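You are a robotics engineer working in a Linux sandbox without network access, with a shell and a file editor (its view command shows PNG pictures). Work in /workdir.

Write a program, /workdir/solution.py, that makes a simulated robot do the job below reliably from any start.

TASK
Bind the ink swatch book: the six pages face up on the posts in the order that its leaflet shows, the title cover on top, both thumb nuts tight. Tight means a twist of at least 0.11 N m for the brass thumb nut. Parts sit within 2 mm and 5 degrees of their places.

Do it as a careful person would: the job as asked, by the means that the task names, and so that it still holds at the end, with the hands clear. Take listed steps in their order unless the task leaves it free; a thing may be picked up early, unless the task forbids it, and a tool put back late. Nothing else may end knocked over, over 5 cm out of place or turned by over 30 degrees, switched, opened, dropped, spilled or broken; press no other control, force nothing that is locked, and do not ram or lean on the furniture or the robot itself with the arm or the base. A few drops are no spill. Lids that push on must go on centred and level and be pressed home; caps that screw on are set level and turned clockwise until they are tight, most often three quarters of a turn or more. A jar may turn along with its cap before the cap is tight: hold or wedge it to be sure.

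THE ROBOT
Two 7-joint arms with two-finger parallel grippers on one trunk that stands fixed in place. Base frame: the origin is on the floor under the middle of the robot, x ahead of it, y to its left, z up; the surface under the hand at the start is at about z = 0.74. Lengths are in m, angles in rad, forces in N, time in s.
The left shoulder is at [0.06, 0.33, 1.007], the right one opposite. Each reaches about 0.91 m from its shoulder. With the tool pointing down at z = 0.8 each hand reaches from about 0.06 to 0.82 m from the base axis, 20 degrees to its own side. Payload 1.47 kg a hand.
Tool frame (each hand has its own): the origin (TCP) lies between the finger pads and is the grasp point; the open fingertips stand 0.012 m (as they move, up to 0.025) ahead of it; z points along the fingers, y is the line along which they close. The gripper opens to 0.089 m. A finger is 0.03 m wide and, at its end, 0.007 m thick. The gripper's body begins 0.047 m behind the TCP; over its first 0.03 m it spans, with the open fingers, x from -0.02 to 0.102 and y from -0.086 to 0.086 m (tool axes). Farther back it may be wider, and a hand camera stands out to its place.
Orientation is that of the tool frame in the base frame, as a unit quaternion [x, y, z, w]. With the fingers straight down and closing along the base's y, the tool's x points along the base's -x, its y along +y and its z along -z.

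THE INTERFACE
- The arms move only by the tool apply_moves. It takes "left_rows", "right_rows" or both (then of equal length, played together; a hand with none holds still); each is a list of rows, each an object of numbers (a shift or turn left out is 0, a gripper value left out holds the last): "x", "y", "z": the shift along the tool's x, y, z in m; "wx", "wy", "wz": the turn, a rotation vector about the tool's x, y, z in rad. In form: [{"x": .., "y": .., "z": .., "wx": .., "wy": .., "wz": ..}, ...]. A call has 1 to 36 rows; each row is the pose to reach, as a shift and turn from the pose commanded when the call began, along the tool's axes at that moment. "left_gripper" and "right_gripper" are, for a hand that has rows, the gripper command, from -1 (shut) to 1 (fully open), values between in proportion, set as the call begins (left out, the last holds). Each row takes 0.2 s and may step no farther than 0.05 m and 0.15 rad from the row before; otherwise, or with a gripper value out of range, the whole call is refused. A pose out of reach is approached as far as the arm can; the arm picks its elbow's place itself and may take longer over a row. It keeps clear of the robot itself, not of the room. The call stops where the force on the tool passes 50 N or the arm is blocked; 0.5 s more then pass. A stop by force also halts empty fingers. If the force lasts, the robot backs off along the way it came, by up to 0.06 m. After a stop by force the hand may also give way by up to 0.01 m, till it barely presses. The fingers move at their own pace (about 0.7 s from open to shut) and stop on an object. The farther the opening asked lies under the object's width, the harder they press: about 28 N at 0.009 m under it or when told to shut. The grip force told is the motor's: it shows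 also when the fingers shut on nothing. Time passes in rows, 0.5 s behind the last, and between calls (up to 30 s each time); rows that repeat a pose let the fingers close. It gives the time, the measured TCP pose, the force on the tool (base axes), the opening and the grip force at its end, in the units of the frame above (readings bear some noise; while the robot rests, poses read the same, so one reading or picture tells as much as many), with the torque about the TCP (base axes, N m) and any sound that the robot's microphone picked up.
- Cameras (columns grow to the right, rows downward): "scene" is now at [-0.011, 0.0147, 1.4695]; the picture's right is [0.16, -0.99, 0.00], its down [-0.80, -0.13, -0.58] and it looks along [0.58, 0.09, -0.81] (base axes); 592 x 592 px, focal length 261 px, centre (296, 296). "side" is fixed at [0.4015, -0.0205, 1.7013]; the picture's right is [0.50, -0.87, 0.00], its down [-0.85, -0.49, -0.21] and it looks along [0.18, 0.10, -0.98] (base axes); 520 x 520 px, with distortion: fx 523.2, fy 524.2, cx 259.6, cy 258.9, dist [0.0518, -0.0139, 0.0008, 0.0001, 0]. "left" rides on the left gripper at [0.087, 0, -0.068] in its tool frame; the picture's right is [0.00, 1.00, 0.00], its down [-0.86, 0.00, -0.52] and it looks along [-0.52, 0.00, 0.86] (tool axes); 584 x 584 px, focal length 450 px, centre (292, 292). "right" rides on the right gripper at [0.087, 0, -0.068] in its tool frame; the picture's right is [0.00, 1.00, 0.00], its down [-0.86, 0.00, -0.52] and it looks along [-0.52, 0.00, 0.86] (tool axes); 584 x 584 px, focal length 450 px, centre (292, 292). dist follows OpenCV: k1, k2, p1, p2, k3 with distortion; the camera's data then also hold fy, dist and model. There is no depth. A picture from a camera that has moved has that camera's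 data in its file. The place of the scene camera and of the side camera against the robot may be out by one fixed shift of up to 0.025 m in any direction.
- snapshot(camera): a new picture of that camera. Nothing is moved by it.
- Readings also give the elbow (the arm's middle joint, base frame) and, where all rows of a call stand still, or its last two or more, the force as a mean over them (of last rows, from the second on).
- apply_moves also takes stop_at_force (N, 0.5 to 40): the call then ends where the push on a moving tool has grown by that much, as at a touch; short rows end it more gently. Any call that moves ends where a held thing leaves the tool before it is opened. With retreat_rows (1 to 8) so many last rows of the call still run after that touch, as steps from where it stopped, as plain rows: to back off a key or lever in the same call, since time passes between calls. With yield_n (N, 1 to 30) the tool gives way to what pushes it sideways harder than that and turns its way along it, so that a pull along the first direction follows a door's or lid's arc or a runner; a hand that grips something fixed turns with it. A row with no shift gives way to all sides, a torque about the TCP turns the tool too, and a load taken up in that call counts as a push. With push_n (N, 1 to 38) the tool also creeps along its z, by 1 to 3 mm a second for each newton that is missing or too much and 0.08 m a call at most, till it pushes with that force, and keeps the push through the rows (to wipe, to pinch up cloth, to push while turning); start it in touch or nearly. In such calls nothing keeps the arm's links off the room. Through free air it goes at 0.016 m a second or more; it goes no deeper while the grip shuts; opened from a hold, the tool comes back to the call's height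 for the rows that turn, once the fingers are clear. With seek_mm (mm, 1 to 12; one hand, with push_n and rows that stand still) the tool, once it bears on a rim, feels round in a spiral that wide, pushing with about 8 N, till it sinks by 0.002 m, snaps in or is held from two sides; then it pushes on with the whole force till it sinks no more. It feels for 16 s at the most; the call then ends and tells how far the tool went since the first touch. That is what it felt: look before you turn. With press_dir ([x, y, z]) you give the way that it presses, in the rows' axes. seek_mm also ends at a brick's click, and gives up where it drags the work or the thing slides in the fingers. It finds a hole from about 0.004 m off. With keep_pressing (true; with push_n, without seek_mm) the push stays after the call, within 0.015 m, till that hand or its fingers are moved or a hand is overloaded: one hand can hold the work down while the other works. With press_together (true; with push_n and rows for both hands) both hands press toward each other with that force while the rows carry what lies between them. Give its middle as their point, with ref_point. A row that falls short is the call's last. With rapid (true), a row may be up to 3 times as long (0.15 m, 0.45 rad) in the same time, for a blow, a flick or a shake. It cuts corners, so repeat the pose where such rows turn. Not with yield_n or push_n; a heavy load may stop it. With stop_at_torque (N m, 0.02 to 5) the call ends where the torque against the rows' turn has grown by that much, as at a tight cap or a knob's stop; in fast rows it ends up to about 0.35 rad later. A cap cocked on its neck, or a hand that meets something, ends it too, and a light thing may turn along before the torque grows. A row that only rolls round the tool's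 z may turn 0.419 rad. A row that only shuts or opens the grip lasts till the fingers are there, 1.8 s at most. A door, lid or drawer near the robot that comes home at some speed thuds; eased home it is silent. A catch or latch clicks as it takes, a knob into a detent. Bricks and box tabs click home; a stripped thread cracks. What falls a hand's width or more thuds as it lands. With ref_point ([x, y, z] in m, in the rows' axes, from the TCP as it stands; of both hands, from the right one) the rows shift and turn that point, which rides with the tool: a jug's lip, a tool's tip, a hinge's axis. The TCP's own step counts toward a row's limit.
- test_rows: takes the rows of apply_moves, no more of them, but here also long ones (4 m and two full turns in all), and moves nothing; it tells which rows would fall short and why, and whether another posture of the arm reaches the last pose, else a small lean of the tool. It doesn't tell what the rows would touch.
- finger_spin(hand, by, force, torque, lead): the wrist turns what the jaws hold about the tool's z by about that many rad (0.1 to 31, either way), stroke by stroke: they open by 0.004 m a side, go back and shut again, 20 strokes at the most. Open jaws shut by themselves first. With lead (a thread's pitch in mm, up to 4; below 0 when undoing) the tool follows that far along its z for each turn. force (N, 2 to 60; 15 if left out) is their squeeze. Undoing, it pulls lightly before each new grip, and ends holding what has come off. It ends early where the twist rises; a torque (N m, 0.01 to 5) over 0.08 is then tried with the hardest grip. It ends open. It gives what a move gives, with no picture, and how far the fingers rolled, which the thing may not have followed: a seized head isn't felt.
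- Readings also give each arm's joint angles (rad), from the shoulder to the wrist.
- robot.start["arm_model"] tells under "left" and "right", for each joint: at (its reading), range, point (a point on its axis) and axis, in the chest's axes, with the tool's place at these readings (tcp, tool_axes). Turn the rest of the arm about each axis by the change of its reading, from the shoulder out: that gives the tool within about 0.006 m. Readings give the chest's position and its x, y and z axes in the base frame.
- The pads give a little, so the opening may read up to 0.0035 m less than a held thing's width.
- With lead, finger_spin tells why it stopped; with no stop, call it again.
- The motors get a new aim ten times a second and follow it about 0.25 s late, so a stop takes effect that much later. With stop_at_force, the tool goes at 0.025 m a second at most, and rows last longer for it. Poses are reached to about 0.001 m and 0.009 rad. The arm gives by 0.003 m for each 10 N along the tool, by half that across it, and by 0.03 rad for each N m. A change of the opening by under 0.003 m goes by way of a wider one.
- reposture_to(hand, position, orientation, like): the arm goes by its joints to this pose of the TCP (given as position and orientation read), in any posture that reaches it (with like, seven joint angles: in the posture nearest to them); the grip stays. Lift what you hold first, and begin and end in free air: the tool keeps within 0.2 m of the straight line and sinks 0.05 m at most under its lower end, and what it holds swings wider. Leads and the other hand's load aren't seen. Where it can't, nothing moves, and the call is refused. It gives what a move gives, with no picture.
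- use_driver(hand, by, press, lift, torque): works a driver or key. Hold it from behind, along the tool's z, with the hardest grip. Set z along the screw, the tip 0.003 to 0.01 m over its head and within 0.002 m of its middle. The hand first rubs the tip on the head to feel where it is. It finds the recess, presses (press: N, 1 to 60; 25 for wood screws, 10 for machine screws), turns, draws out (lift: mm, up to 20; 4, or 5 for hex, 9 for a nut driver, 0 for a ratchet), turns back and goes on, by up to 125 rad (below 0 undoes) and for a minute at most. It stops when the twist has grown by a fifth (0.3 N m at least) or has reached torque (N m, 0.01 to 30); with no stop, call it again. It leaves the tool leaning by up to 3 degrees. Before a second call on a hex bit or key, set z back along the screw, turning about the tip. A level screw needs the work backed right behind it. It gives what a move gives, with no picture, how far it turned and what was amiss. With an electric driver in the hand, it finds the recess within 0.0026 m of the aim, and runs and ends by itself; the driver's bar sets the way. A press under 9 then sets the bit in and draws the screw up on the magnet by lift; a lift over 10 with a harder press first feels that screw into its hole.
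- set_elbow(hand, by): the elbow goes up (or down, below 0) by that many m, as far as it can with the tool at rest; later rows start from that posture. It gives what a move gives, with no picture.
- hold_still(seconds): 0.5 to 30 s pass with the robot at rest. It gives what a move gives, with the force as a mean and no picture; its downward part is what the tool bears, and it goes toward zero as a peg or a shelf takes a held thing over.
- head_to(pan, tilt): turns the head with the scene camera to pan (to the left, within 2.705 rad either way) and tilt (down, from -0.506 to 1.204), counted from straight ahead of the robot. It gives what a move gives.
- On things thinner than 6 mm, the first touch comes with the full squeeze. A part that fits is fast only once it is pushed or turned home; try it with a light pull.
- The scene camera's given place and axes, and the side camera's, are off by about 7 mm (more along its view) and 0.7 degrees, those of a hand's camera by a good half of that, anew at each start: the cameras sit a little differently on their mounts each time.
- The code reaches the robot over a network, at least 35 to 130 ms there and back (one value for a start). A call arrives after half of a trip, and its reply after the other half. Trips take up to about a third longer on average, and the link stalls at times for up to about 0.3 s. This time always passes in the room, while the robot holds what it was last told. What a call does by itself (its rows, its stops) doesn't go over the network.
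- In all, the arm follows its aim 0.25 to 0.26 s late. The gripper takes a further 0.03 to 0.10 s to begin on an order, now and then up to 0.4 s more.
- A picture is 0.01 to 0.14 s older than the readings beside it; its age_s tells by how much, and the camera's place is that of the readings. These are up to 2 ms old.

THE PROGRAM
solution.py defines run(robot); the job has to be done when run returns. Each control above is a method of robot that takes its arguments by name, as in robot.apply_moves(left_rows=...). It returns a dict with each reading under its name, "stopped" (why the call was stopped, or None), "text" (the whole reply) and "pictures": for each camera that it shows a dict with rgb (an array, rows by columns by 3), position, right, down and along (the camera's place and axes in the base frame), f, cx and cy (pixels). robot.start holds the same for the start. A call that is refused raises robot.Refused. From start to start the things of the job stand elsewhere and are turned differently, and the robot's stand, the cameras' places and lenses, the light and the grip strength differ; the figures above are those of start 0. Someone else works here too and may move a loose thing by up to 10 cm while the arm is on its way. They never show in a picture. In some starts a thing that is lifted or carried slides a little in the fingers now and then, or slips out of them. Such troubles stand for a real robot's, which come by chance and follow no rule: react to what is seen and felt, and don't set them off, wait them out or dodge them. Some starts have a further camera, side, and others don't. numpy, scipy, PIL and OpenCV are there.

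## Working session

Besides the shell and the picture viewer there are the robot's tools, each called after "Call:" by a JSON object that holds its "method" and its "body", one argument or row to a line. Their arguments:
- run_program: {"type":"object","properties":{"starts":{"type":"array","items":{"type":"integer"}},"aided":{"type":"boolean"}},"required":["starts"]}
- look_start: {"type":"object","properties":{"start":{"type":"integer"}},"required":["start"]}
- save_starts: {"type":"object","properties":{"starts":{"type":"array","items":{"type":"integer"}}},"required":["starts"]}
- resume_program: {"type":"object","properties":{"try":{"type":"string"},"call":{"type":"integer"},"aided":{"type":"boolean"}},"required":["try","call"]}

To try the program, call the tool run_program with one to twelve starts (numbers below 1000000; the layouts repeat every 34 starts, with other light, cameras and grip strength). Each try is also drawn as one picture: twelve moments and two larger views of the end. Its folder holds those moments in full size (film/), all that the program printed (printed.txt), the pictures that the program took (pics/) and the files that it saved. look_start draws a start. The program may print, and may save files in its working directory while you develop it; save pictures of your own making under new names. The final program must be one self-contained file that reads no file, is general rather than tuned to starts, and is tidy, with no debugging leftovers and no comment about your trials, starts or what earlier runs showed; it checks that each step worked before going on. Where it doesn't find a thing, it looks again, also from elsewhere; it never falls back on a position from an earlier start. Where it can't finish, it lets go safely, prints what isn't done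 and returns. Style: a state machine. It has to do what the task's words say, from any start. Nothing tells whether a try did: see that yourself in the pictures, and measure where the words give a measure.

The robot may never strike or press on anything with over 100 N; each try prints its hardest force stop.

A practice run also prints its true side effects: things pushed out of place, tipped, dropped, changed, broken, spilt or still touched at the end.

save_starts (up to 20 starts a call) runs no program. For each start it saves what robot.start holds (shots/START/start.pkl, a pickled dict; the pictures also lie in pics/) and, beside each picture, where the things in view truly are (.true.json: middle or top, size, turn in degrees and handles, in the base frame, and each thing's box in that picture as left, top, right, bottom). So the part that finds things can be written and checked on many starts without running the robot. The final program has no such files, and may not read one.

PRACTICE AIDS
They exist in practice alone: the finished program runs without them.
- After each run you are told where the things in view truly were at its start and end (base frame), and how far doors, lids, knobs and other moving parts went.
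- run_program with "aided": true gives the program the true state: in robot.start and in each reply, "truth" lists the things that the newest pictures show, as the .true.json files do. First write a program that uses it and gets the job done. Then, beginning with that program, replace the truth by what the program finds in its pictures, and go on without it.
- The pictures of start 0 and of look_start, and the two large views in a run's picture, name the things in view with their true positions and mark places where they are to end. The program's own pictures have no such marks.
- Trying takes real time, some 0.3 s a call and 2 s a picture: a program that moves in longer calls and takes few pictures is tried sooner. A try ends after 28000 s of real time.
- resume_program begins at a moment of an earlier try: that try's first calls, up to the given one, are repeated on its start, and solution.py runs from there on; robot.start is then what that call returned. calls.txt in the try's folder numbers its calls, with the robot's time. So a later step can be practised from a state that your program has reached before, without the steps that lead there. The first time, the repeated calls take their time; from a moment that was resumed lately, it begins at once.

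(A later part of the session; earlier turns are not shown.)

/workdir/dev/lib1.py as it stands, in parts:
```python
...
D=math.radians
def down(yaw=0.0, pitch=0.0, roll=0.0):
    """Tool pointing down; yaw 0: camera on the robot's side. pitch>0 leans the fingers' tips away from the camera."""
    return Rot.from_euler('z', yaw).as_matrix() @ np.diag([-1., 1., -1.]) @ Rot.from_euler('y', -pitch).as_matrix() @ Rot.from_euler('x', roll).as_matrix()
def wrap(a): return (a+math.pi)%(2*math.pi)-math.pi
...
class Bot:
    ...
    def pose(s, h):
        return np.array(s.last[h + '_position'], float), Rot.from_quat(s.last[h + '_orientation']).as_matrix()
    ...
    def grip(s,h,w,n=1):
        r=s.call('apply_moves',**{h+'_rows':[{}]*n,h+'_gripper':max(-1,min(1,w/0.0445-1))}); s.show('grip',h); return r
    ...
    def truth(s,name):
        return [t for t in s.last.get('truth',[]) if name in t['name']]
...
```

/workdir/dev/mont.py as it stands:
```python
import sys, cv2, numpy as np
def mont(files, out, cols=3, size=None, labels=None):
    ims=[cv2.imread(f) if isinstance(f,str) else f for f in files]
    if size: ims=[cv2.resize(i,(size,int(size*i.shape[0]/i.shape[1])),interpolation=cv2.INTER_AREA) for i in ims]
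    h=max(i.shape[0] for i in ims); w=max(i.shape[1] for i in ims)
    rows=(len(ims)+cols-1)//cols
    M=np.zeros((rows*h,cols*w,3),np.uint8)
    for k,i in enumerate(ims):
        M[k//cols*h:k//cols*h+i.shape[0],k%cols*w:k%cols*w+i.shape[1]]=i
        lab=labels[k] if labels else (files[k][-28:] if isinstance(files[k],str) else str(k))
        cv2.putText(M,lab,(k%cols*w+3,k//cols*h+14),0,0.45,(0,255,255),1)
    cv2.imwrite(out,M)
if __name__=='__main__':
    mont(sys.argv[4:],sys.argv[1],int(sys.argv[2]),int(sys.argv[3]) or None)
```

View /workdir/dev/m1.png

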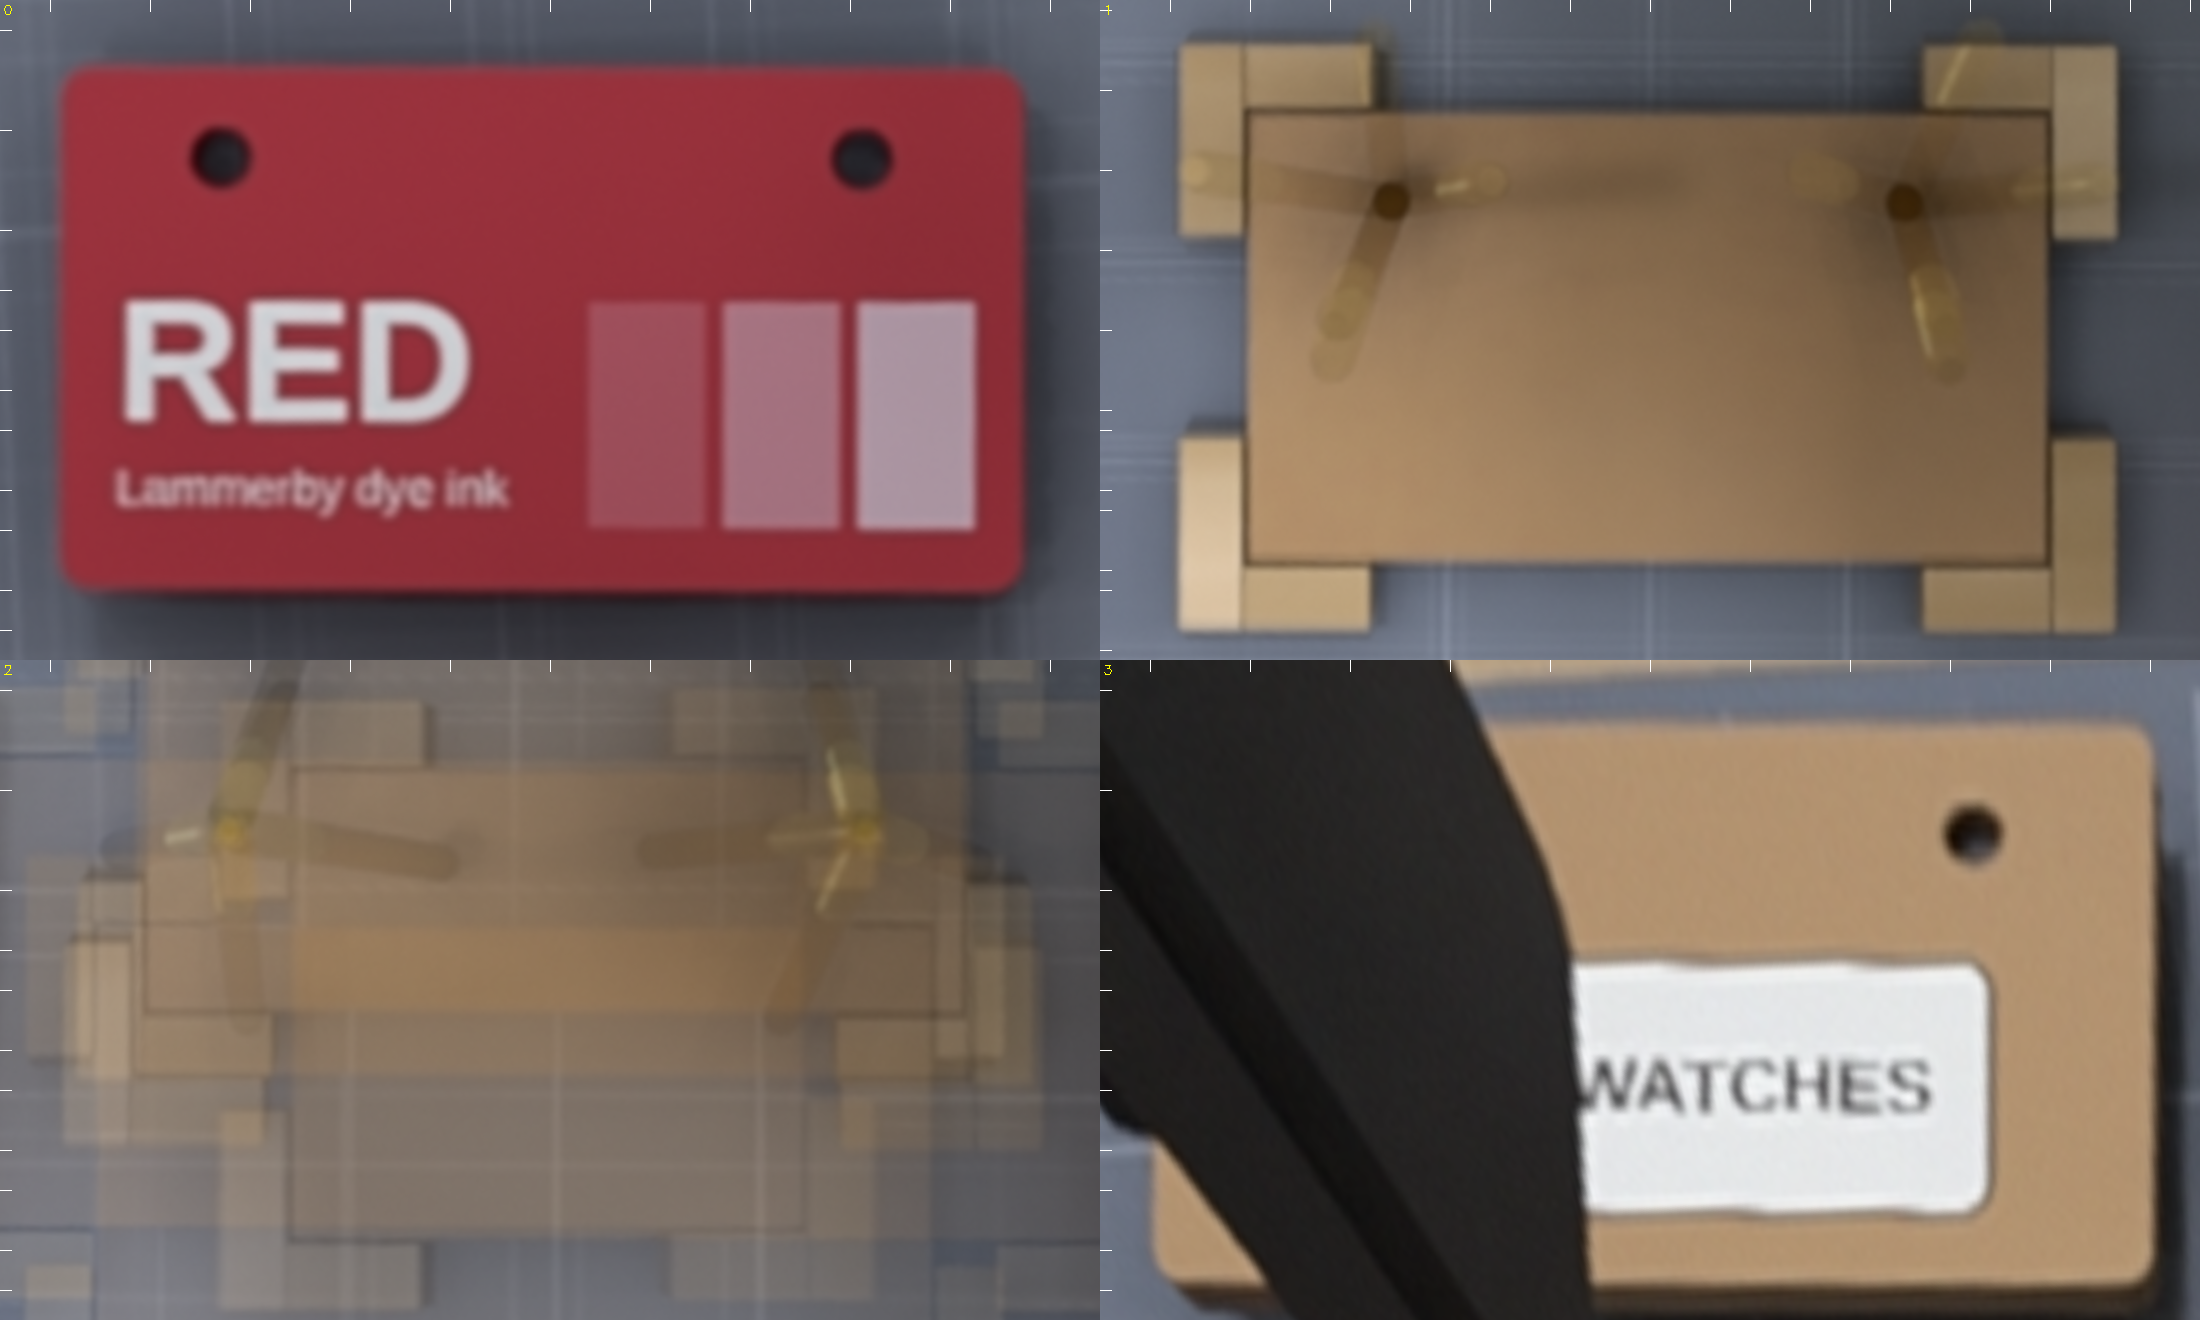

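```bash
cd /workdir; cat > dev/lib2.py <<'E'
MOUNT_R=np.array([[0,-0.8557,-0.5174],[1,0,0],[0,-0.5174,0.8557]]); MOUNT_P=np.array([0.087,0,-0.068])
def tip(w): return float(np.interp(w,[0,0.02,0.035,0.052,0.07,0.089],[0.0244,0.0253,0.0246,0.0228,0.0186,0.0123]))
class Bot2(Bot):
    def __init__(s,robot):
        super().__init__(robot); s.cmd={h:Bot.pose(s,h) for h in('left','right')}
    def rows(s, h, p, R, step=0.04, turn=0.14):
        p0, R0 = s.cmd[h]
        d = R0.T @ (np.array(p) - p0); w = Rot.from_matrix(R0.T @ R).as_rotvec()
        n = max(1, math.ceil(np.linalg.norm(d) / step), math.ceil(np.linalg.norm(w) / turn))
        return [dict(zip(('x', 'y', 'z', 'wx', 'wy', 'wz'), map(float, np.r_[d, w] * k / n))) for k in range(1, n + 1)]
    def go(s,h,p,R=None,**k):
        if R is None: R=s.cmd[h][1]
        r=super().go(h,p,R,**k)
        s.cmd[h]=(np.array(p,float),R) if not r['stopped'] and 'push_n' not in k else (s.pose(h)[0],R)
        return r
    def repo(s,h,p,R):
        r=super().repo(h,p,R); s.cmd[h]=(np.array(p,float),R); return r
    def snap(s,cam,tag=None):
        p=super().snap(cam,tag)
        if cam in s.cmd:
            R=np.c_[p['right'],p['down'],p['along']]@MOUNT_R.T; t=p['position']-R@MOUNT_P
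            print(f'   snap {s.n} cam-cmd',np.round(1000*(t-s.cmd[cam][0]),1),np.round(1000*Rot.from_matrix(R@s.cmd[cam][1].T).as_rotvec(),1),'read-cam',np.round(1000*(s.pose(cam)[0]-t),1))
        return p
    def tell(s,*names):
        for n in names:
            for t in s.truth(n): print('   truth',{k:v for k,v in t.items() if k not in('box','size')})
E
cat > dev/ex3.py <<'E'
def run(robot):
    b = Bot2(robot)
    park={'left':([0.40,0.40,0.95],down(D(180))),'right':([0.40,-0.30,0.95],down(D(180)))}
    for h in park: b.repo(h,*park[h])
    things={t['name'].split()[0]:t for t in robot.start['truth']}
    C=np.array(things['post']['centre'][:2]); top=0.755; prev=None
    for name in 'black purple blue teal green red title'.split():
        t=things[name]; h='left' if t['centre'][1]>C[1] else 'right'
        if prev and prev!=h: b.go(prev,*park[prev],quiet=True)
        prev=h
        yaw=t['yaw']; w=t['size'][1]; th=t['size'][2]
        hy=min((yaw,yaw+180),key=lambda a:abs(wrap(D(a-(180 if name!='title' else 90))))); R=down(D(hy)); xy=np.array(t['centre'][:2])
        z=0.756+tip(w)
        b.go(h,[*xy,0.85],R,grip=0.072/0.0445-1,hold=1,quiet=True); b.snap(h,'over '+name)
        b.go(h,[*xy,z],R,step=0.02,hold=1,quiet=True); b.snap(h,'at '+name)
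        b.grip(h,w-0.009)
        b.go(h,[*xy,0.84],R,step=0.02,quiet=True)
        R2=down(D(hy-90-yaw))
        b.go(h,[*C,0.81],R2,hold=2) if 0 else None
        b.go(h,[*C,0.84],R2,quiet=True)
        b.go(h,[*C,z+0.782+0.004-0.760],R2,hold=2); b.snap(h,'held '+name); b.tell(name)
        b.go(h,[*C,top+0.001+tip(w)],R2,step=0.003,stop_at_force=4,hold=1); b.snap(h,'on '+name)
        b.grip(h,0.068)
        b.go(h,[*C,0.85],R2,step=0.02,hold=1,quiet=True); b.snap(h,'done '+name); b.tell(name)
        top+=th
    b.go(h,*park[h],quiet=True)
E
cat dev/lib1.py dev/lib2.py dev/ex3.py > solution.py
```

```text
(no output)
```

Call:
{"method": "run_program", "body": {
  "starts": [0],
  "aided": true
}}

```text
start 0: the program ran to its end; ended at 137 s after 106 calls; force stops 0; side effects: none; picture: runs/005_start0/film.png
truly, at the start (base frame, m): black swatch page middle [0.59, -0.13, 0.761], turned 3.0 degrees; purple swatch page middle [0.59, 0.185, 0.761], turned -2.0 degrees; blue swatch page middle [0.59, -0.215, 0.761], turned 178.0 degrees; teal swatch page middle [0.59, 0.355, 0.761], turned 1.0 degrees; green swatch page middle [0.59, 0.27, 0.761], turned -178.0 degrees; red swatch page middle [0.59, -0.045, 0.761], turned -3.0 degrees; title cover middle [0.71, 0.15, 0.761], turned -93.0 degrees; brass thumb nut middle [0.515, 0.103, 0.757], turned 52.0 degrees; brass thumb nut middle [0.716, -0.152, 0.757], turned 66.0 degrees; post cover middle [0.6, 0.07, 0.767], turned -90.0 degrees; grey project board middle [0.635, 0.07, 0.75], turned -90.0 degrees
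truly, at the end (base frame, m): black swatch page middle [0.6, 0.069, 0.756], turned -90.0 degrees; purple swatch page middle [0.599, 0.069, 0.759], turned -90.0 degrees; blue swatch page middle [0.6, 0.07, 0.761], turned -90.0 degrees; teal swatch page middle [0.593, 0.316, 0.763], turned -14.0 degrees; green swatch page middle [0.586, 0.272, 0.762], turned -178.0 degrees; red swatch page middle [0.6, 0.07, 0.764], turned -90.0 degrees; title cover middle [0.71, 0.15, 0.761], turned -93.0 degrees; brass thumb nut middle [0.515, 0.103, 0.757], turned 52.0 degrees; brass thumb nut middle [0.716, -0.152, 0.757], turned 66.0 degrees; post cover middle [0.599, 0.07, 0.767], turned -90.0 degrees; grey project board middle [0.635, 0.07, 0.75], turned -90.0 degrees
] o=0.052 gf=24.9 q=[ 0.48  0.67  0.03  1.66 -0.03  0.81  0.56] stop=None
go right t=111.7 p=[0.5983 0.0715 0.8052] err=[-1.7  1.5  0.4] rot=[-4. -1. -7.] F=[-0.5, 0.1, -0.1] T=[-0.02, -0.01, -0.04] o=0.052 gf=24.7 q=[ 0.77  0.89 -0.21  1.2   0.19  1.07  2.11] stop=None
   snap 28 cam-cmd [-2.4  2.1 -0.6] [0.6 5.4 5.5] read-cam [ 0.7 -0.6  1. ]
   truth {'name': 'red swatch page', 'centre': [0.598, 0.07, 0.788], 'yaw': -89.0, 'tilt': 2, 'foot_top_z': [0.786, 0.79]}
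go right t=113.8 p=[0.5988 0.0718 0.7887] err=[-1.2  1.8 -0.1] rot=[-6. -3. -6.] F=[1.5, -0.4, -0.3] T=[-0.01, -0.03, -0.04] o=0.052 gf=24.6 q=[ 0.77  0.92 -0.2   1.2   0.19  1.04  2.11] stop=None
   snap 29 cam-cmd [-1.6  2.4 -1.1] [-0.3  5.8  4.5] read-cam [ 0.4 -0.6  1. ]
grip right t=114.8 p=[0.5978 0.0718 0.7887]  F=[0.1, 0.0, -0.4] T=[-0.03, 0.01, 0.01] o=0.0676 gf=0.0 q=[ 0.77  0.92 -0.2   1.21  0.19  1.04  2.11] stop=None
   snap 30 cam-cmd [-2.1  2.2 -0.2] [-0.1  5.9  4.4] read-cam [ 0.7 -0.7  0.9]
   truth {'name': 'red swatch page', 'centre': [0.6, 0.07, 0.764], 'yaw': -90.0, 'tilt': 0, 'foot_top_z': [0.762, 0.765]}
   snap 31 cam-cmd [ 41.3 218.5  -3.4] [  -3.2   -3.8 1107.3] read-cam [ 0.5  0.3 -0.1]
   snap 32 cam-cmd [ 41.6 218.6  -3.4] [  -3.4   -3.3 1108. ] read-cam [ 0.5  0.5 -0.3]
grip left t=125.5 p=[0.7522 0.3685 0.7754]  F=[0.3, -1.3, 2.7] T=[-0.08, 0.07, 0.02] o=0.0472 gf=0.3 q=[-0.    1.03 -0.1   1.03  0.09  1.08 -0.61] stop=None
go left t=129.5 p=[0.7742 0.2342 0.7998] err=[174.2 164.2  -4.1] rot=[    4.     4. -1103.] F=[0.6, -0.4, 0.9] T=[0.0, 0.01, 0.04] o=0.0466 gf=0.1 q=[ 0.16  1.21 -0.08  0.63  0.08  1.3  -0.36] stop=None
   snap 33 cam-cmd [173.9 164.1  -3.8] [  -5.7   -3.3 1101.3] read-cam [ 0.3  0.1 -0.3]
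   truth {'name': 'title cover', 'centre': [0.71, 0.15, 0.761], 'yaw': -93.0, 'tilt': 0, 'foot_top_z': [0.76, 0.763]}
go left t=131.3 p=[0.7741 0.2345 0.7854] err=[174.1 164.5  -4.5] rot=[    3.     6. -1103.] F=[0.0, 0.9, 0.7] T=[0.01, -0.03, 0.01] o=0.0466 gf=0.1 q=[ 0.16  1.22 -0.08  0.65  0.08  1.27 -0.36] stop=None
   snap 34 cam-cmd [173.4 164.   -4.5] [  -4.9   -2.2 1101.5] read-cam [0.7 0.5 0. ]
grip left t=132.5 p=[0.774  0.2342 0.7863]  F=[0.3, 0.5, -1.1] T=[-0.02, 0.03, -0.01] o=0.0681 gf=0.1 q=[ 0.16  1.22 -0.08  0.65  0.08  1.27 -0.35] stop=None
   snap 35 cam-cmd [173.6 163.8  -4.2] [  -5.6   -2.7 1110.4] read-cam [ 0.5  0.4 -0.4]
   truth {'name': 'title cover', 'centre': [0.71, 0.15, 0.761], 'yaw': -93.0, 'tilt': 0, 'foot_top_z': [0.76, 0.763]}
```

```bash
cd /workdir; R=$(ls -d runs/* | tail -1); echo $R; sed 's/ q=.*stop/ stop/; s/ T=[^o]*/ /' $R/printed.txt | cut -c1-190 | head -54; tail -3 $R/calls.txt
```

```text
runs/005_start0
repo left t=3.7 p=[0.4    0.3998 0.9502] err=[ 0.  -0.2  0.2] rot=[-2. -2. -0.] F=[-0.7, -0.4, -0.2] o=0.0887 gf=0.1 stop=None
   wanted [-0.2  -0.4   0.    2.48 -0.    1.06 -0.2 ] 2.0593699784033227e-07
repo right t=7.3 p=[ 0.3998 -0.2996  0.9498] err=[-0.2  0.4 -0.2] rot=[4. 4. 2.] F=[0.4, -0.4, 0.6] o=0.0888 gf=0.0 stop=None
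   wanted [ 0.09 -0.42  0.    2.5  -0.    1.06  0.09] 3.052803915021592e-07
   snap 1 cam-cmd [-0.7 -0.2 -0.4] [-0.8  0.7 -0.2] read-cam [ 1.  -0.3  0.1]
   snap 2 cam-cmd [-2.  -0.5 -0.6] [-0.9  1.1  0.2] read-cam [1.1 0.  0.6]
grip right t=12.6 p=[ 0.5892 -0.1304  0.7792]  F=[0.7, 0.5, 0.4] o=0.0521 gf=24.9 stop=None
go right t=18.1 p=[0.5997 0.0697 0.805 ] err=[-0.3 -0.3  0.2] rot=[ 3. -0.  3.] F=[0.5, -0.4, -1.1] o=0.0521 gf=25.0 stop=None
   snap 3 cam-cmd [-1.   0.  -0.8] [-2.3 -1.9 -3.2] read-cam [ 0.7 -0.3  1. ]
   truth {'name': 'black swatch page', 'centre': [0.6, 0.069, 0.787], 'yaw': -90.0, 'tilt': 1, 'foot_top_z': [0.786, 0.789]}
go right t=20.7 p=[0.5999 0.0698 0.7792] err=[-0.1 -0.2  0.4] rot=[ 3. -0.  3.] F=[-0.3, -0.1, 0.2] o=0.0521 gf=25.5 stop=None
   snap 4 cam-cmd [-0.8  0.6 -0.6] [-2.8 -1.  -2.9] read-cam [ 0.7 -0.8  1. ]
grip right t=21.8 p=[0.5999 0.0698 0.7792]  F=[-0.6, -0.4, -0.5] o=0.0676 gf=0.0 stop=None
   snap 5 cam-cmd [-1.1  0.5 -0.1] [-2.5 -2.  -3. ] read-cam [ 0.8 -0.4  1. ]
   truth {'name': 'black swatch page', 'centre': [0.6, 0.069, 0.756], 'yaw': -90.0, 'tilt': 0, 'foot_top_z': [0.755, 0.757]}
   snap 6 cam-cmd [-0.7 -0.9  0.7] [ 1.8 -3.4 -0.4] read-cam [ 0.7  0.5 -0.4]
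   snap 7 cam-cmd [-1.2 -0.8  0.8] [ 2.  -2.8 -0.4] read-cam [ 0.7  0.4 -0.4]
grip left t=32.2 p=[0.5894 0.1846 0.7794]  F=[1.2, 0.6, -0.4] o=0.0521 gf=25.3 stop=None
go left t=37.6 p=[0.5992 0.0711 0.8054] err=[-0.8  1.1  0.6] rot=[-1.  1. -3.] F=[-0.9, -0.4, -0.4] o=0.0521 gf=25.0 stop=None
   snap 8 cam-cmd [-1.   0.8  0.7] [-4.3  2.8  2.2] read-cam [ 0.2  0.3 -0.1]
   truth {'name': 'purple swatch page', 'centre': [0.599, 0.071, 0.787], 'yaw': -90.0, 'tilt': 2, 'foot_top_z': [0.785, 0.789]}
go left t=40.0 p=[0.5995 0.07   0.7813] err=[-0.5  0.   0.5] rot=[-1.  1. -3.] F=[-0.7, -0.6, 0.3] o=0.0521 gf=24.9 stop=None
   snap 9 cam-cmd [-0.8 -0.2  0.6] [-4.1  3.2  1.9] read-cam [ 0.3  0.2 -0.1]
grip left t=41.1 p=[0.5995 0.07   0.7813]  F=[-0.3, -0.5, 0.1] o=0.0678 gf=0.0 stop=None
   snap 10 cam-cmd [ 0.5 -0.8  1.6] [-4.4  2.5  2.3] read-cam [ 0.5  0.1 -0. ]
   truth {'name': 'purple swatch page', 'centre': [0.6, 0.07, 0.759], 'yaw': -90.0, 'tilt': 0, 'foot_top_z': [0.757, 0.76]}
   snap 11 cam-cmd [-0.8  0.2 -2.4] [0.6 0.3 1.4] read-cam [ 1.4 -0.4  0.8]
   snap 12 cam-cmd [-1.3 -0.5 -1.1] [0.6 0.1 1. ] read-cam [ 1.4 -0.1  0.6]
grip right t=51.1 p=[ 0.5901 -0.2157  0.7784]  F=[0.2, 1.1, -0.5] o=0.0519 gf=22.2 stop=None
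go right t=56.6 p=[0.5999 0.0704 0.8065] err=[-0.1  0.4  1.7] rot=[ 0. -3.  3.] F=[0.6, -0.4, -0.7] o=0.0519 gf=22.4 stop=None
   snap 13 cam-cmd [-0.8  0.3  0.5] [-3.4  1.5 -2.3] read-cam [0.7 0.1 1.2]
   truth {'name': 'blue swatch page', 'centre': [0.6, 0.07, 0.789], 'yaw': -90.0, 'tilt': 2, 'foot_top_z': [0.787, 0.791]}
go right t=59.1 p=[0.6    0.0703 0.783 ] err=[0.  0.3 0.2] rot=[ 1. -1.  3.] F=[-0.7, 0.3, 0.1] o=0.0519 gf=21.9 stop=None
   snap 14 cam-cmd [-1.   0.1 -0.8] [-3.7  2.2 -2.5] read-cam [1.  0.2 1. ]
grip right t=60.1 p=[0.6    0.0703 0.783 ]  F=[-0.1, 0.2, -0.2] o=0.0675 gf=0.0 stop=None
   snap 15 cam-cmd [-1.  -0.6 -0.5] [-3.1  1.4 -2.6] read-cam [0.9 0.5 0.8]
   truth {'name': 'blue swatch page', 'centre': [0.6, 0.07, 0.761], 'yaw': -90.0, 'tilt': 0, 'foot_top_z': [0.76, 0.762]}
   snap 16 cam-cmd [0.5 0.2 0. ] [-3.3  1.1  0.2] read-cam [ 0.4  0.5 -0.3]
   snap 17 cam-cmd [-1.4 -0.2  0.2] [-3.2  1.4  0.4] read-cam [ 0.7  0.7 -0.4]
grip left t=70.2 p=[0.5893 0.3556 0.7788]  F=[0.0, 0.7, 0.0] o=0.0519 gf=22.6 stop=None
go left t=75.5 p=[0.7753 0.2267 0.8066] err=[175.3 156.7   1.8] rot=[   -3.     0. -1217.] F=[0.6, 0.8, -0.1] o=0.0429 gf=0.0 stop=None
   snap 18 cam-cmd [174.5 156.    2.2] [  -1.6    4.1 1214.8] read-cam [ 0.8  0.7 -0.4]
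   truth {'name': 'teal swatch page', 'centre': [0.597, 0.315, 0.763], 'yaw': -14.0, 'tilt': 2, 'foot_top_z': [0.76, 0.765]}
go left t=78.5 p=[0.7753 0.2275 0.7875] err=[175.3 157.5   2.7] rot=[   -5.     2. -1217.] F=[-0.1, 0.2, -0.7] o=0.0429 gf=0.0 stop=None
   snap 19 cam-cmd [174.5 157.1   2.9] [  -1.6    4.8 1215. ] read-cam [ 0.8  0.4 -0.2]
grip left t=79.5 p=[0.7746 0.2268 0.7871]  F=[0.8, -0.4, 0.6] o=0.0678 gf=0.1 stop=None
   snap 20 cam-cmd [171.7 156.   -5.8] [  -4.7    0.9 1214.4] read-cam [ 0.7  0.2 -0.5]
   truth {'name': 'teal swatch page', 'centre': [0.597, 0.315, 0.763], 'yaw': -14.0, 'tilt': 2, 'foot_top_z': [0.76, 0.765]}
   snap 21 cam-cmd [-8.9 16.6 -6.8] [ -10.    -1.  1214.7] read-cam [ 0.5  0.9 -0.4]
   snap 22 cam-cmd [-5.1 15.3  1.4] [ -14.7   -7.1 1215.1] read-cam [ 0.3  0.9 -0.3]
grip left t=87.3 p=[0.5894 0.286  0.7866]  F=[0.8, -1.6, 20.4] o=0.0459 gf=8.0 stop=None
go left t=92.3 p=[0.7749 0.2337 0.8005] err=[174.9 163.7  -4.3] rot=[   -4.     1. -1107.] F=[-0.6, -1.0, -0.1] o=0.0427 gf=0.0 stop=None
   snap 23 cam-cmd [174.7 162.8  -4. ] [   0.6   -3.7 1105.2] read-cam [ 0.2  0.9 -0.3]
   truth {'name': 'green swatch page', 'centre': [0.586, 0.272, 0.762], 'yaw': -178.0, 'tilt': 2, 'foot_top_z': [0.759, 0.764]}
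104 134.1 s apply_moves
105 134.2 s snapshot
106 137.4 s apply_moves
```

```bash
cd /workdir; cat > dev/snaps.py <<'E'
import sys,pickle,cv2
sys.path.insert(0,'/workdir/dev')
from mont import mont
run=sys.argv[1]; cols=int(sys.argv[2]); size=int(sys.argv[3]) or None
import glob
d=glob.glob(f'/workdir/runs/{int(run):03d}_*')[0]
ims=[];labs=[]
for n in sys.argv[4:]:
    r=pickle.load(open(f'{d}/snap_{int(n):03d}.pkl','rb')); ims.append(r['pic']['rgb'][...,::-1].copy()); labs.append(f"{n} {r['cam']} {r['tag']}")
mont(ims,'/workdir/dev/m1.png',cols,size,labs)
E
python3 dev/snaps.py 5 4 440 1 2 3 4 5 8 16 17 18 28 29 30; sed -n 46,56p runs/005_start0/calls.txt
```

```text
46 61.7 s snapshot
47 64.8 s apply_moves
48 66.8 s apply_moves
49 66.8 s snapshot
50 68.4 s apply_moves
51 68.5 s snapshot
52 70.2 s apply_moves
53 71.5 s apply_moves
54 72.9 s apply_moves
55 75.5 s apply_moves
56 75.6 s snapshot
```

View /workdir/dev/m1.png

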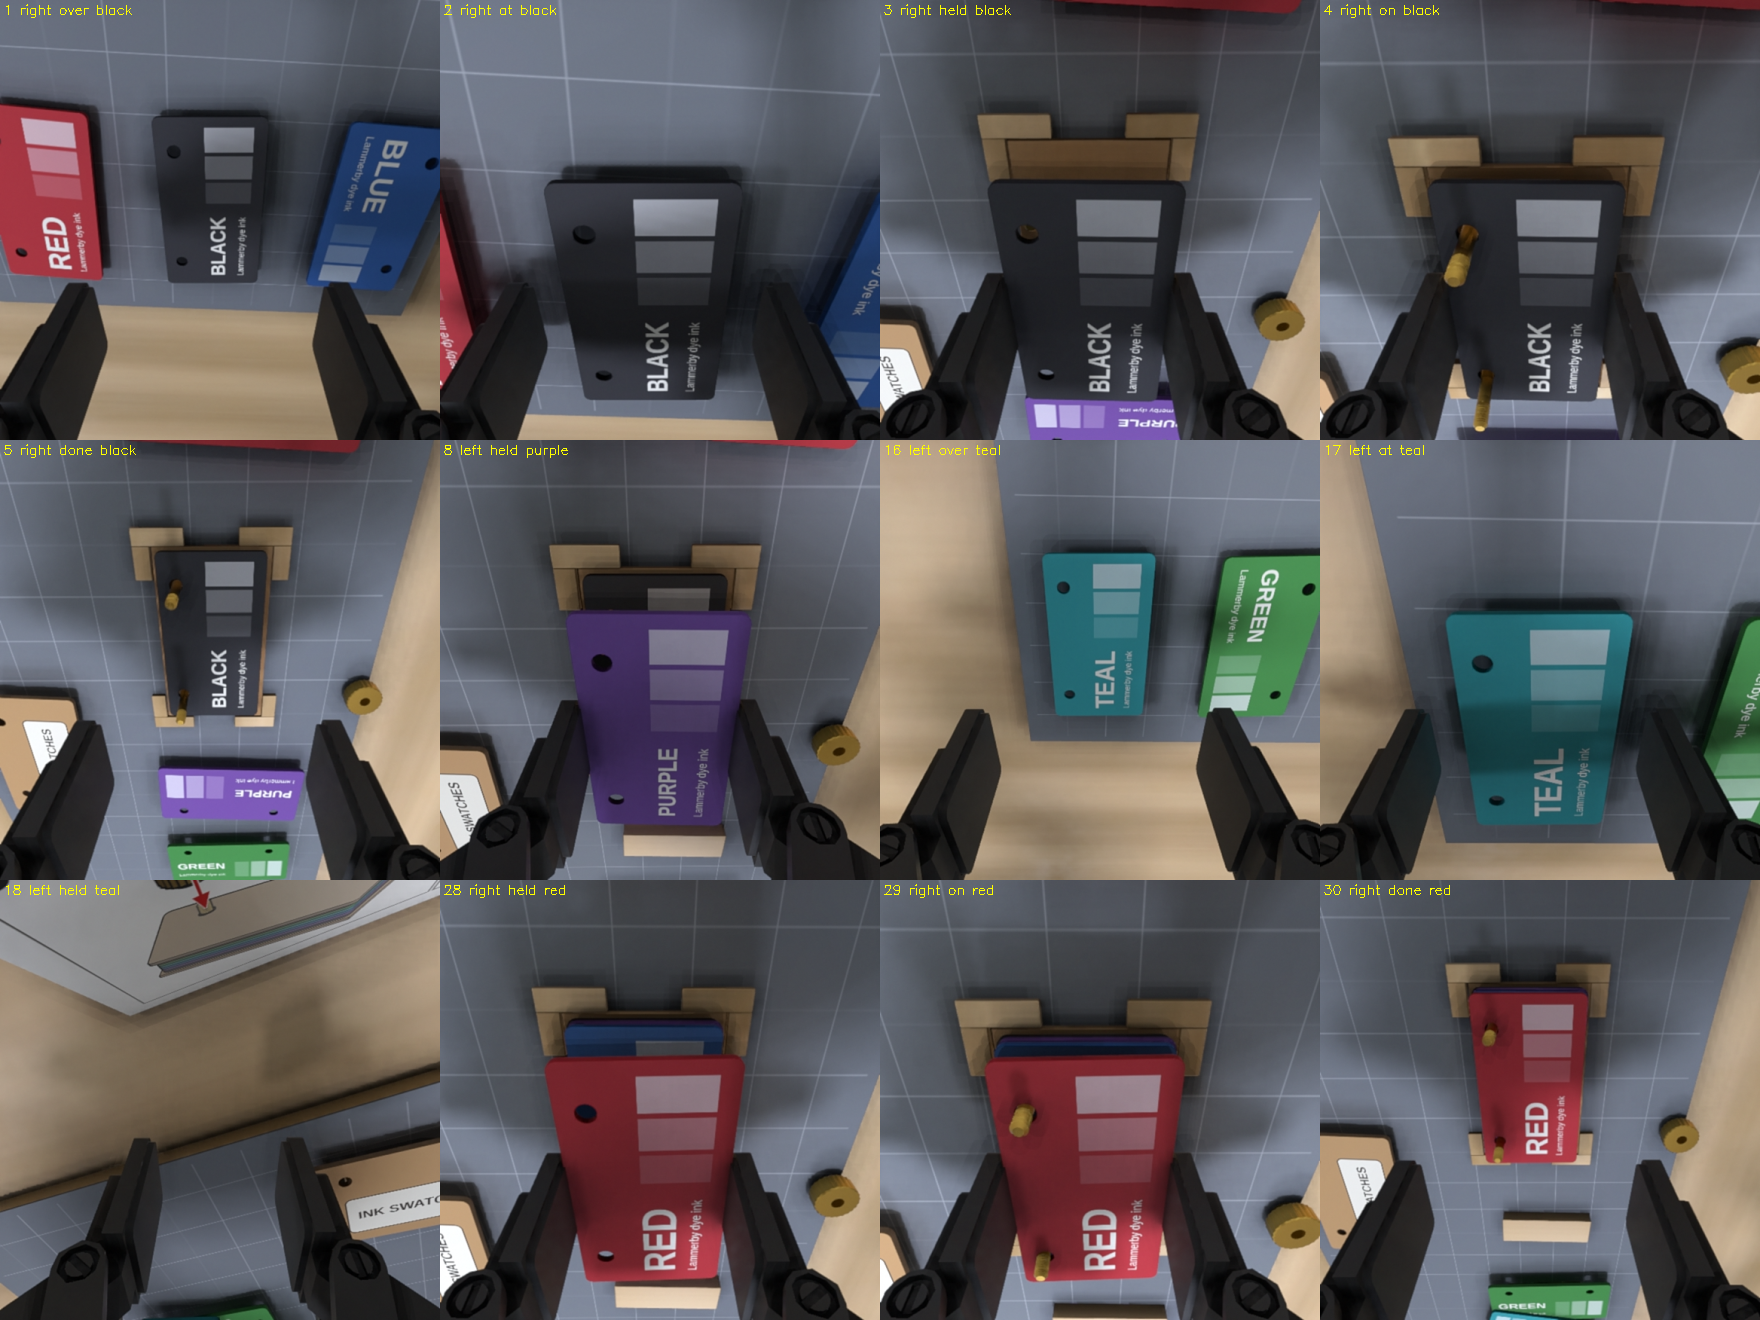

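```bash
cd /workdir; python3 - <<'E'
s=open('dev/lib2.py').read()
s=s.replace("""        s.cmd[h]=(np.array(p,float),R) if not r['stopped'] and 'push_n' not in k else (s.pose(h)[0],R)
""","""        s.cmd[h]=(np.array(p,float),R) if not r['stopped'] and 'push_n' not in k else s.pose(h)
        if r['stopped']: print('   STOP',r['time'],r['stopped'])
""")
open('dev/lib2.py','w').write(s)
E
cat > dev/ex4.py <<'E'
def extra(r): print('   >>',' | '.join(l for l in r['text'].split('\n') if not l.startswith(('left_','right_','time','chest','head'))))
def stack(b,park):
    things={t['name'].split()[0]:t for t in b.r.start['truth']}
    C=np.array(things['post']['centre'][:2]); top=0.755; prev=None
    for name in 'black purple blue teal green red title'.split():
      for attempt in range(3):
        t=things[name]; h='left' if t['centre'][1]>C[1] else 'right'
        if prev and prev!=h: b.go(prev,*park[prev],quiet=True)
        prev=h
        for k in range(2):
            yaw=t['yaw']; w=t['size'][1]; th=0.0024 if name!='title' else 0.003
            hy=min((yaw,yaw+180),key=lambda a:abs(wrap(D(a-(180 if name!='title' else 100))))); R=down(D(hy)); xy=np.array(t['centre'][:2])
            b.go(h,[*xy,0.83],R,grip=0.072/0.0445-1,hold=1,quiet=True); b.snap(h,'over '+name); b.tell(name)
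            t2=b.truth(name)[0]
            if t2['centre']==t['centre']: break
            t=t2; print('MOVED')
        z=max(t['centre'][2]-0.005,0.7525)+tip(w)
        b.go(h,[*xy,z],R,step=0.01,hold=1,quiet=True,stop_at_force=5)
        b.grip(h,w-0.012)
        if b.go(h,[*xy,0.818],R,step=0.02,quiet=True)['stopped']: 
            b.snap(h,'lost'); things[name]=b.truth(name)[0]; continue
        R2=down(D(hy-90-yaw))
        if b.go(h,[*C,0.818],R2,quiet=True)['stopped']:
            b.snap(h,'lost'); things[name]=b.truth(name)[0]; continue
        b.go(h,[*C,z+0.782+0.005-t['centre'][2]],R2,hold=2); b.snap(h,'held '+name); b.tell(name)
        b.go(h,[*C,top+0.001+tip(w)],R2,step=0.003,stop_at_force=4,hold=1)
        b.grip(h,0.068)
        b.go(h,[*C,0.83],R2,step=0.02,hold=1,quiet=True); b.snap(h,'done '+name); b.tell(name)
        top+=th
        break
    b.go(h,*park[h],quiet=True)
def run(robot):
    b = Bot2(robot)
    park={'left':([0.42,0.40,0.93],down(D(180))),'right':([0.42,-0.30,0.93],down(D(180)))}
    for h in park: b.repo(h,*park[h])
    stack(b,park)
E
cat dev/lib1.py dev/lib2.py dev/ex4.py > solution.py
```

```text
(no output)
```

Call:
{"method": "run_program", "body": {
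  "starts": [1],
  "aided": true
}}

```text
start 1: the program ran to its end; ended at 161 s after 107 calls; force stops 0; side effects: none; picture: runs/006_start1/film.png
truly, at the start (base frame, m): black swatch page middle [0.59, -0.18, 0.761], turned 3.0 degrees; purple swatch page middle [0.59, 0.135, 0.761], turned -2.0 degrees; blue swatch page middle [0.59, -0.265, 0.761], turned 178.0 degrees; teal swatch page middle [0.59, 0.305, 0.761], turned 1.0 degrees; green swatch page middle [0.59, 0.22, 0.761], turned -178.0 degrees; red swatch page middle [0.59, -0.095, 0.761], turned -3.0 degrees; title cover middle [0.71, 0.1, 0.761], turned -93.0 degrees; brass thumb nut middle [0.729, 0.254, 0.757], turned -156.0 degrees; brass thumb nut middle [0.668, -0.267, 0.757], turned 31.0 degrees; post cover middle [0.6, 0.02, 0.767], turned -90.0 degrees; grey project board middle [0.635, 0.02, 0.75], turned -90.0 degrees
truly, at the end (base frame, m): black swatch page middle [0.599, 0.02, 0.756], turned -90.0 degrees; purple swatch page middle [0.599, 0.02, 0.759], turned -90.0 degrees; blue swatch page middle [0.592, -0.102, 0.764], turned -138.0 degrees; teal swatch page middle [0.6, 0.02, 0.761], turned -90.0 degrees; green swatch page middle [0.6, 0.02, 0.764], turned -90.0 degrees; red swatch page middle [0.593, -0.099, 0.761], turned -5.0 degrees; title cover middle [0.6, 0.02, 0.766], turned -90.0 degrees; brass thumb nut middle [0.729, 0.254, 0.757], turned -156.0 degrees; brass thumb nut middle [0.668, -0.267, 0.757], turned 31.0 degrees; address label middle [0.575, 0.71, 0.815], turned -90.0 degrees; label feeder middle [0.616, 0.71, 0.777], turned -90.0 degrees; post cover middle [0.599, 0.02, 0.767], turned -90.0 degrees; grey project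 board middle [0.635, 0.02, 0.75], turned -90.0 degrees
d by as much as was asked; the commanded pose now lies on the row's line, as far along as the tool got
grip right t=128.1 p=[ 0.5926 -0.1003  0.7887]  F=[-0.2, -0.8, 8.9] T=[-0.05, 0.06, -0.02] o=0.0413 gf=2.6 q=[ 0.41  0.59 -0.01  1.76  0.02  0.79  0.48] stop=None
go right t=133.2 p=[0.5994 0.0203 0.8044] err=[-0.6  0.3 -0.4] rot=[ 1. -4. -0.] F=[0.0, 0.3, 0.3] T=[-0.01, -0.01, -0.02] o=0.0404 gf=0.1 q=[ 0.75  0.78 -0.25  1.41  0.21  0.97  2.03] stop=None
   snap 22 cam-cmd [-0.6  0.  -1.1] [ 3.1 -2.7 -0.9] read-cam [0.  0.3 0.7]
   truth {'name': 'red swatch page', 'centre': [0.593, -0.099, 0.761], 'yaw': -5.0, 'tilt': 0, 'foot_top_z': [0.76, 0.763]}
go right t=135.2 p=[0.5998 0.0204 0.7902] err=[-0.2  0.4 -0.6] rot=[ 1. -4. -0.] F=[-0.6, -0.6, 0.7] T=[0.02, 0.02, 0.02] o=0.0404 gf=0.1 q=[ 0.75  0.8  -0.24  1.41  0.22  0.95  2.03] stop=None
grip right t=136.2 p=[0.5998 0.0204 0.7902]  F=[0.0, 0.6, 0.5] T=[0.0, -0.03, 0.0] o=0.0682 gf=0.1 q=[ 0.75  0.8  -0.24  1.41  0.22  0.95  2.03] stop=None
   snap 23 cam-cmd [-0.6 -1.3 -1.7] [ 3.3 -2.6 -1.1] read-cam [0.1 0.7 0.5]
   truth {'name': 'red swatch page', 'centre': [0.593, -0.099, 0.761], 'yaw': -5.0, 'tilt': 0, 'foot_top_z': [0.76, 0.763]}
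   snap 24 cam-cmd [ 0.6 -0.3 -0.2] [ 3.2  1.5 -0. ] read-cam [-0.8 -0.3 -0.3]
   truth {'name': 'title cover', 'centre': [0.71, 0.1, 0.761], 'yaw': -93.0, 'tilt': 0, 'foot_top_z': [0.76, 0.763]}
grip left t=149.6 p=[0.7084 0.0994 0.7781]  F=[1.1, 0.5, 0.2] T=[0.0, 0.01, 0.0] o=0.0559 gf=28.5 q=[ 0.26  1.01  0.14  1.07 -0.14  1.08 -1.22] stop=None
go left t=153.5 p=[0.5977 0.0198 0.8039] err=[-2.3 -0.2  0. ] rot=[-4. -1. -0.] F=[-0.1, -0.2, 0.2] T=[-0.04, -0.04, -0.02] o=0.0559 gf=28.0 q=[ 0.39  0.7   0.18  1.53 -0.14  0.92 -0.96] stop=None
   snap 25 cam-cmd [-1.7 -0.2  0.5] [ 1.1  3.5 -0.4] read-cam [-0.6  0.  -0.5]
   truth {'name': 'title cover', 'centre': [0.598, 0.021, 0.788], 'yaw': -90.0, 'tilt': 1, 'foot_top_z': [0.785, 0.79]}
go left t=155.3 p=[0.5989 0.0196 0.792 ] err=[-1.1 -0.4 -0.3] rot=[-4. -1. -0.] F=[1.7, -0.4, 0.2] T=[0.0, 0.0, 0.0] o=0.0559 gf=27.9 q=[ 0.39  0.72  0.18  1.53 -0.15  0.9  -0.96] stop=None
grip left t=156.3 p=[0.5989 0.0195 0.7922]  F=[-0.2, 0.0, 0.9] T=[0.03, 0.03, -0.03] o=0.0679 gf=0.1 q=[ 0.39  0.72  0.18  1.53 -0.15  0.9  -0.96] stop=None
   snap 26 cam-cmd [-1.2 -1.2  0. ] [ 1.2  3.3 -0.9] read-cam [-0.6 -0.3 -0.3]
   truth {'name': 'title cover', 'centre': [0.6, 0.02, 0.766], 'yaw': -90.0, 'tilt': 0, 'foot_top_z': [0.765, 0.768]}
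```

```bash
cd /workdir; R=$(ls -d runs/* | tail -1); echo $R; grep -E "STOP|MOVED|truth" $R/printed.txt | cut -c1-150; tail -1 $R/calls.txt
```

```text
runs/006_start1
   truth {'name': 'black swatch page', 'centre': [0.59, -0.18, 0.761], 'yaw': 3.0, 'tilt': 0, 'foot_top_z': [0.76, 0.762]}
   truth {'name': 'black swatch page', 'centre': [0.6, 0.021, 0.789], 'yaw': -90.0, 'tilt': 2, 'foot_top_z': [0.787, 0.791]}
   truth {'name': 'black swatch page', 'centre': [0.6, 0.02, 0.756], 'yaw': -90.0, 'tilt': 0, 'foot_top_z': [0.755, 0.757]}
   truth {'name': 'purple swatch page', 'centre': [0.59, 0.135, 0.761], 'yaw': -2.0, 'tilt': 0, 'foot_top_z': [0.76, 0.762]}
   truth {'name': 'purple swatch page', 'centre': [0.601, 0.02, 0.783], 'yaw': -90.0, 'tilt': 0, 'foot_top_z': [0.782, 0.785]}
   truth {'name': 'purple swatch page', 'centre': [0.601, 0.02, 0.759], 'yaw': -90.0, 'tilt': 0, 'foot_top_z': [0.757, 0.76]}
   truth {'name': 'blue swatch page', 'centre': [0.59, -0.265, 0.761], 'yaw': 178.0, 'tilt': 0, 'foot_top_z': [0.76, 0.762]}
   STOP 57.8 stopped in row 9 (right hand): the held thing left the tool; the commanded pose is now the measured one
   truth {'name': 'blue swatch page', 'centre': [0.591, -0.1, 0.764], 'yaw': -135.0, 'tilt': 0, 'foot_top_z': [0.762, 0.765]}
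   truth {'name': 'blue swatch page', 'centre': [0.593, -0.104, 0.764], 'yaw': -136.0, 'tilt': 0, 'foot_top_z': [0.762, 0.765]}
   truth {'name': 'blue swatch page', 'centre': [0.593, -0.104, 0.764], 'yaw': -136.0, 'tilt': 0, 'foot_top_z': [0.762, 0.765]}
   truth {'name': 'teal swatch page', 'centre': [0.59, 0.305, 0.761], 'yaw': 1.0, 'tilt': 0, 'foot_top_z': [0.76, 0.762]}
   truth {'name': 'teal swatch page', 'centre': [0.599, 0.019, 0.786], 'yaw': -90.0, 'tilt': 0, 'foot_top_z': [0.784, 0.787]}
   STOP 89.3 stopped in row 4 (left hand): the force on the tool changed by as much as was asked; the commanded pose now lies on the row's line, as fa
   truth {'name': 'teal swatch page', 'centre': [0.6, 0.02, 0.761], 'yaw': -90.0, 'tilt': 0, 'foot_top_z': [0.76, 0.762]}
   truth {'name': 'green swatch page', 'centre': [0.59, 0.22, 0.761], 'yaw': -178.0, 'tilt': 0, 'foot_top_z': [0.76, 0.762]}
   truth {'name': 'green swatch page', 'centre': [0.6, 0.02, 0.787], 'yaw': -90.0, 'tilt': 1, 'foot_top_z': [0.785, 0.789]}
   truth {'name': 'green swatch page', 'centre': [0.6, 0.019, 0.764], 'yaw': -90.0, 'tilt': 0, 'foot_top_z': [0.762, 0.765]}
   truth {'name': 'red swatch page', 'centre': [0.594, -0.1, 0.761], 'yaw': -4.0, 'tilt': 0, 'foot_top_z': [0.76, 0.763]}
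MOVED
   truth {'name': 'red swatch page', 'centre': [0.594, -0.1, 0.761], 'yaw': -4.0, 'tilt': 0, 'foot_top_z': [0.76, 0.763]}
   STOP 119.7 stopped in row 7 (right hand): the force on the tool changed by as much as was asked; the commanded pose now lies on the row's line, as 
   STOP 122.3 stopped in row 2 (right hand): the held thing left the tool; the commanded pose is now the measured one
   truth {'name': 'red swatch page', 'centre': [0.592, -0.101, 0.761], 'yaw': -5.0, 'tilt': 0, 'foot_top_z': [0.76, 0.763]}
   STOP 126.4 stopped in row 7 (right hand): the force on the tool changed by as much as was asked; the commanded pose now lies on the row's line, as 
   truth {'name': 'red swatch page', 'centre': [0.593, -0.099, 0.761], 'yaw': -5.0, 'tilt': 0, 'foot_top_z': [0.76, 0.763]}
   truth {'name': 'red swatch page', 'centre': [0.593, -0.099, 0.761], 'yaw': -5.0, 'tilt': 0, 'foot_top_z': [0.76, 0.763]}
   truth {'name': 'title cover', 'centre': [0.71, 0.1, 0.761], 'yaw': -93.0, 'tilt': 0, 'foot_top_z': [0.76, 0.763]}
   truth {'name': 'title cover', 'centre': [0.598, 0.021, 0.788], 'yaw': -90.0, 'tilt': 1, 'foot_top_z': [0.785, 0.79]}
   truth {'name': 'title cover', 'centre': [0.6, 0.02, 0.766], 'yaw': -90.0, 'tilt': 0, 'foot_top_z': [0.765, 0.768]}
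107 160.8 s apply_moves
```

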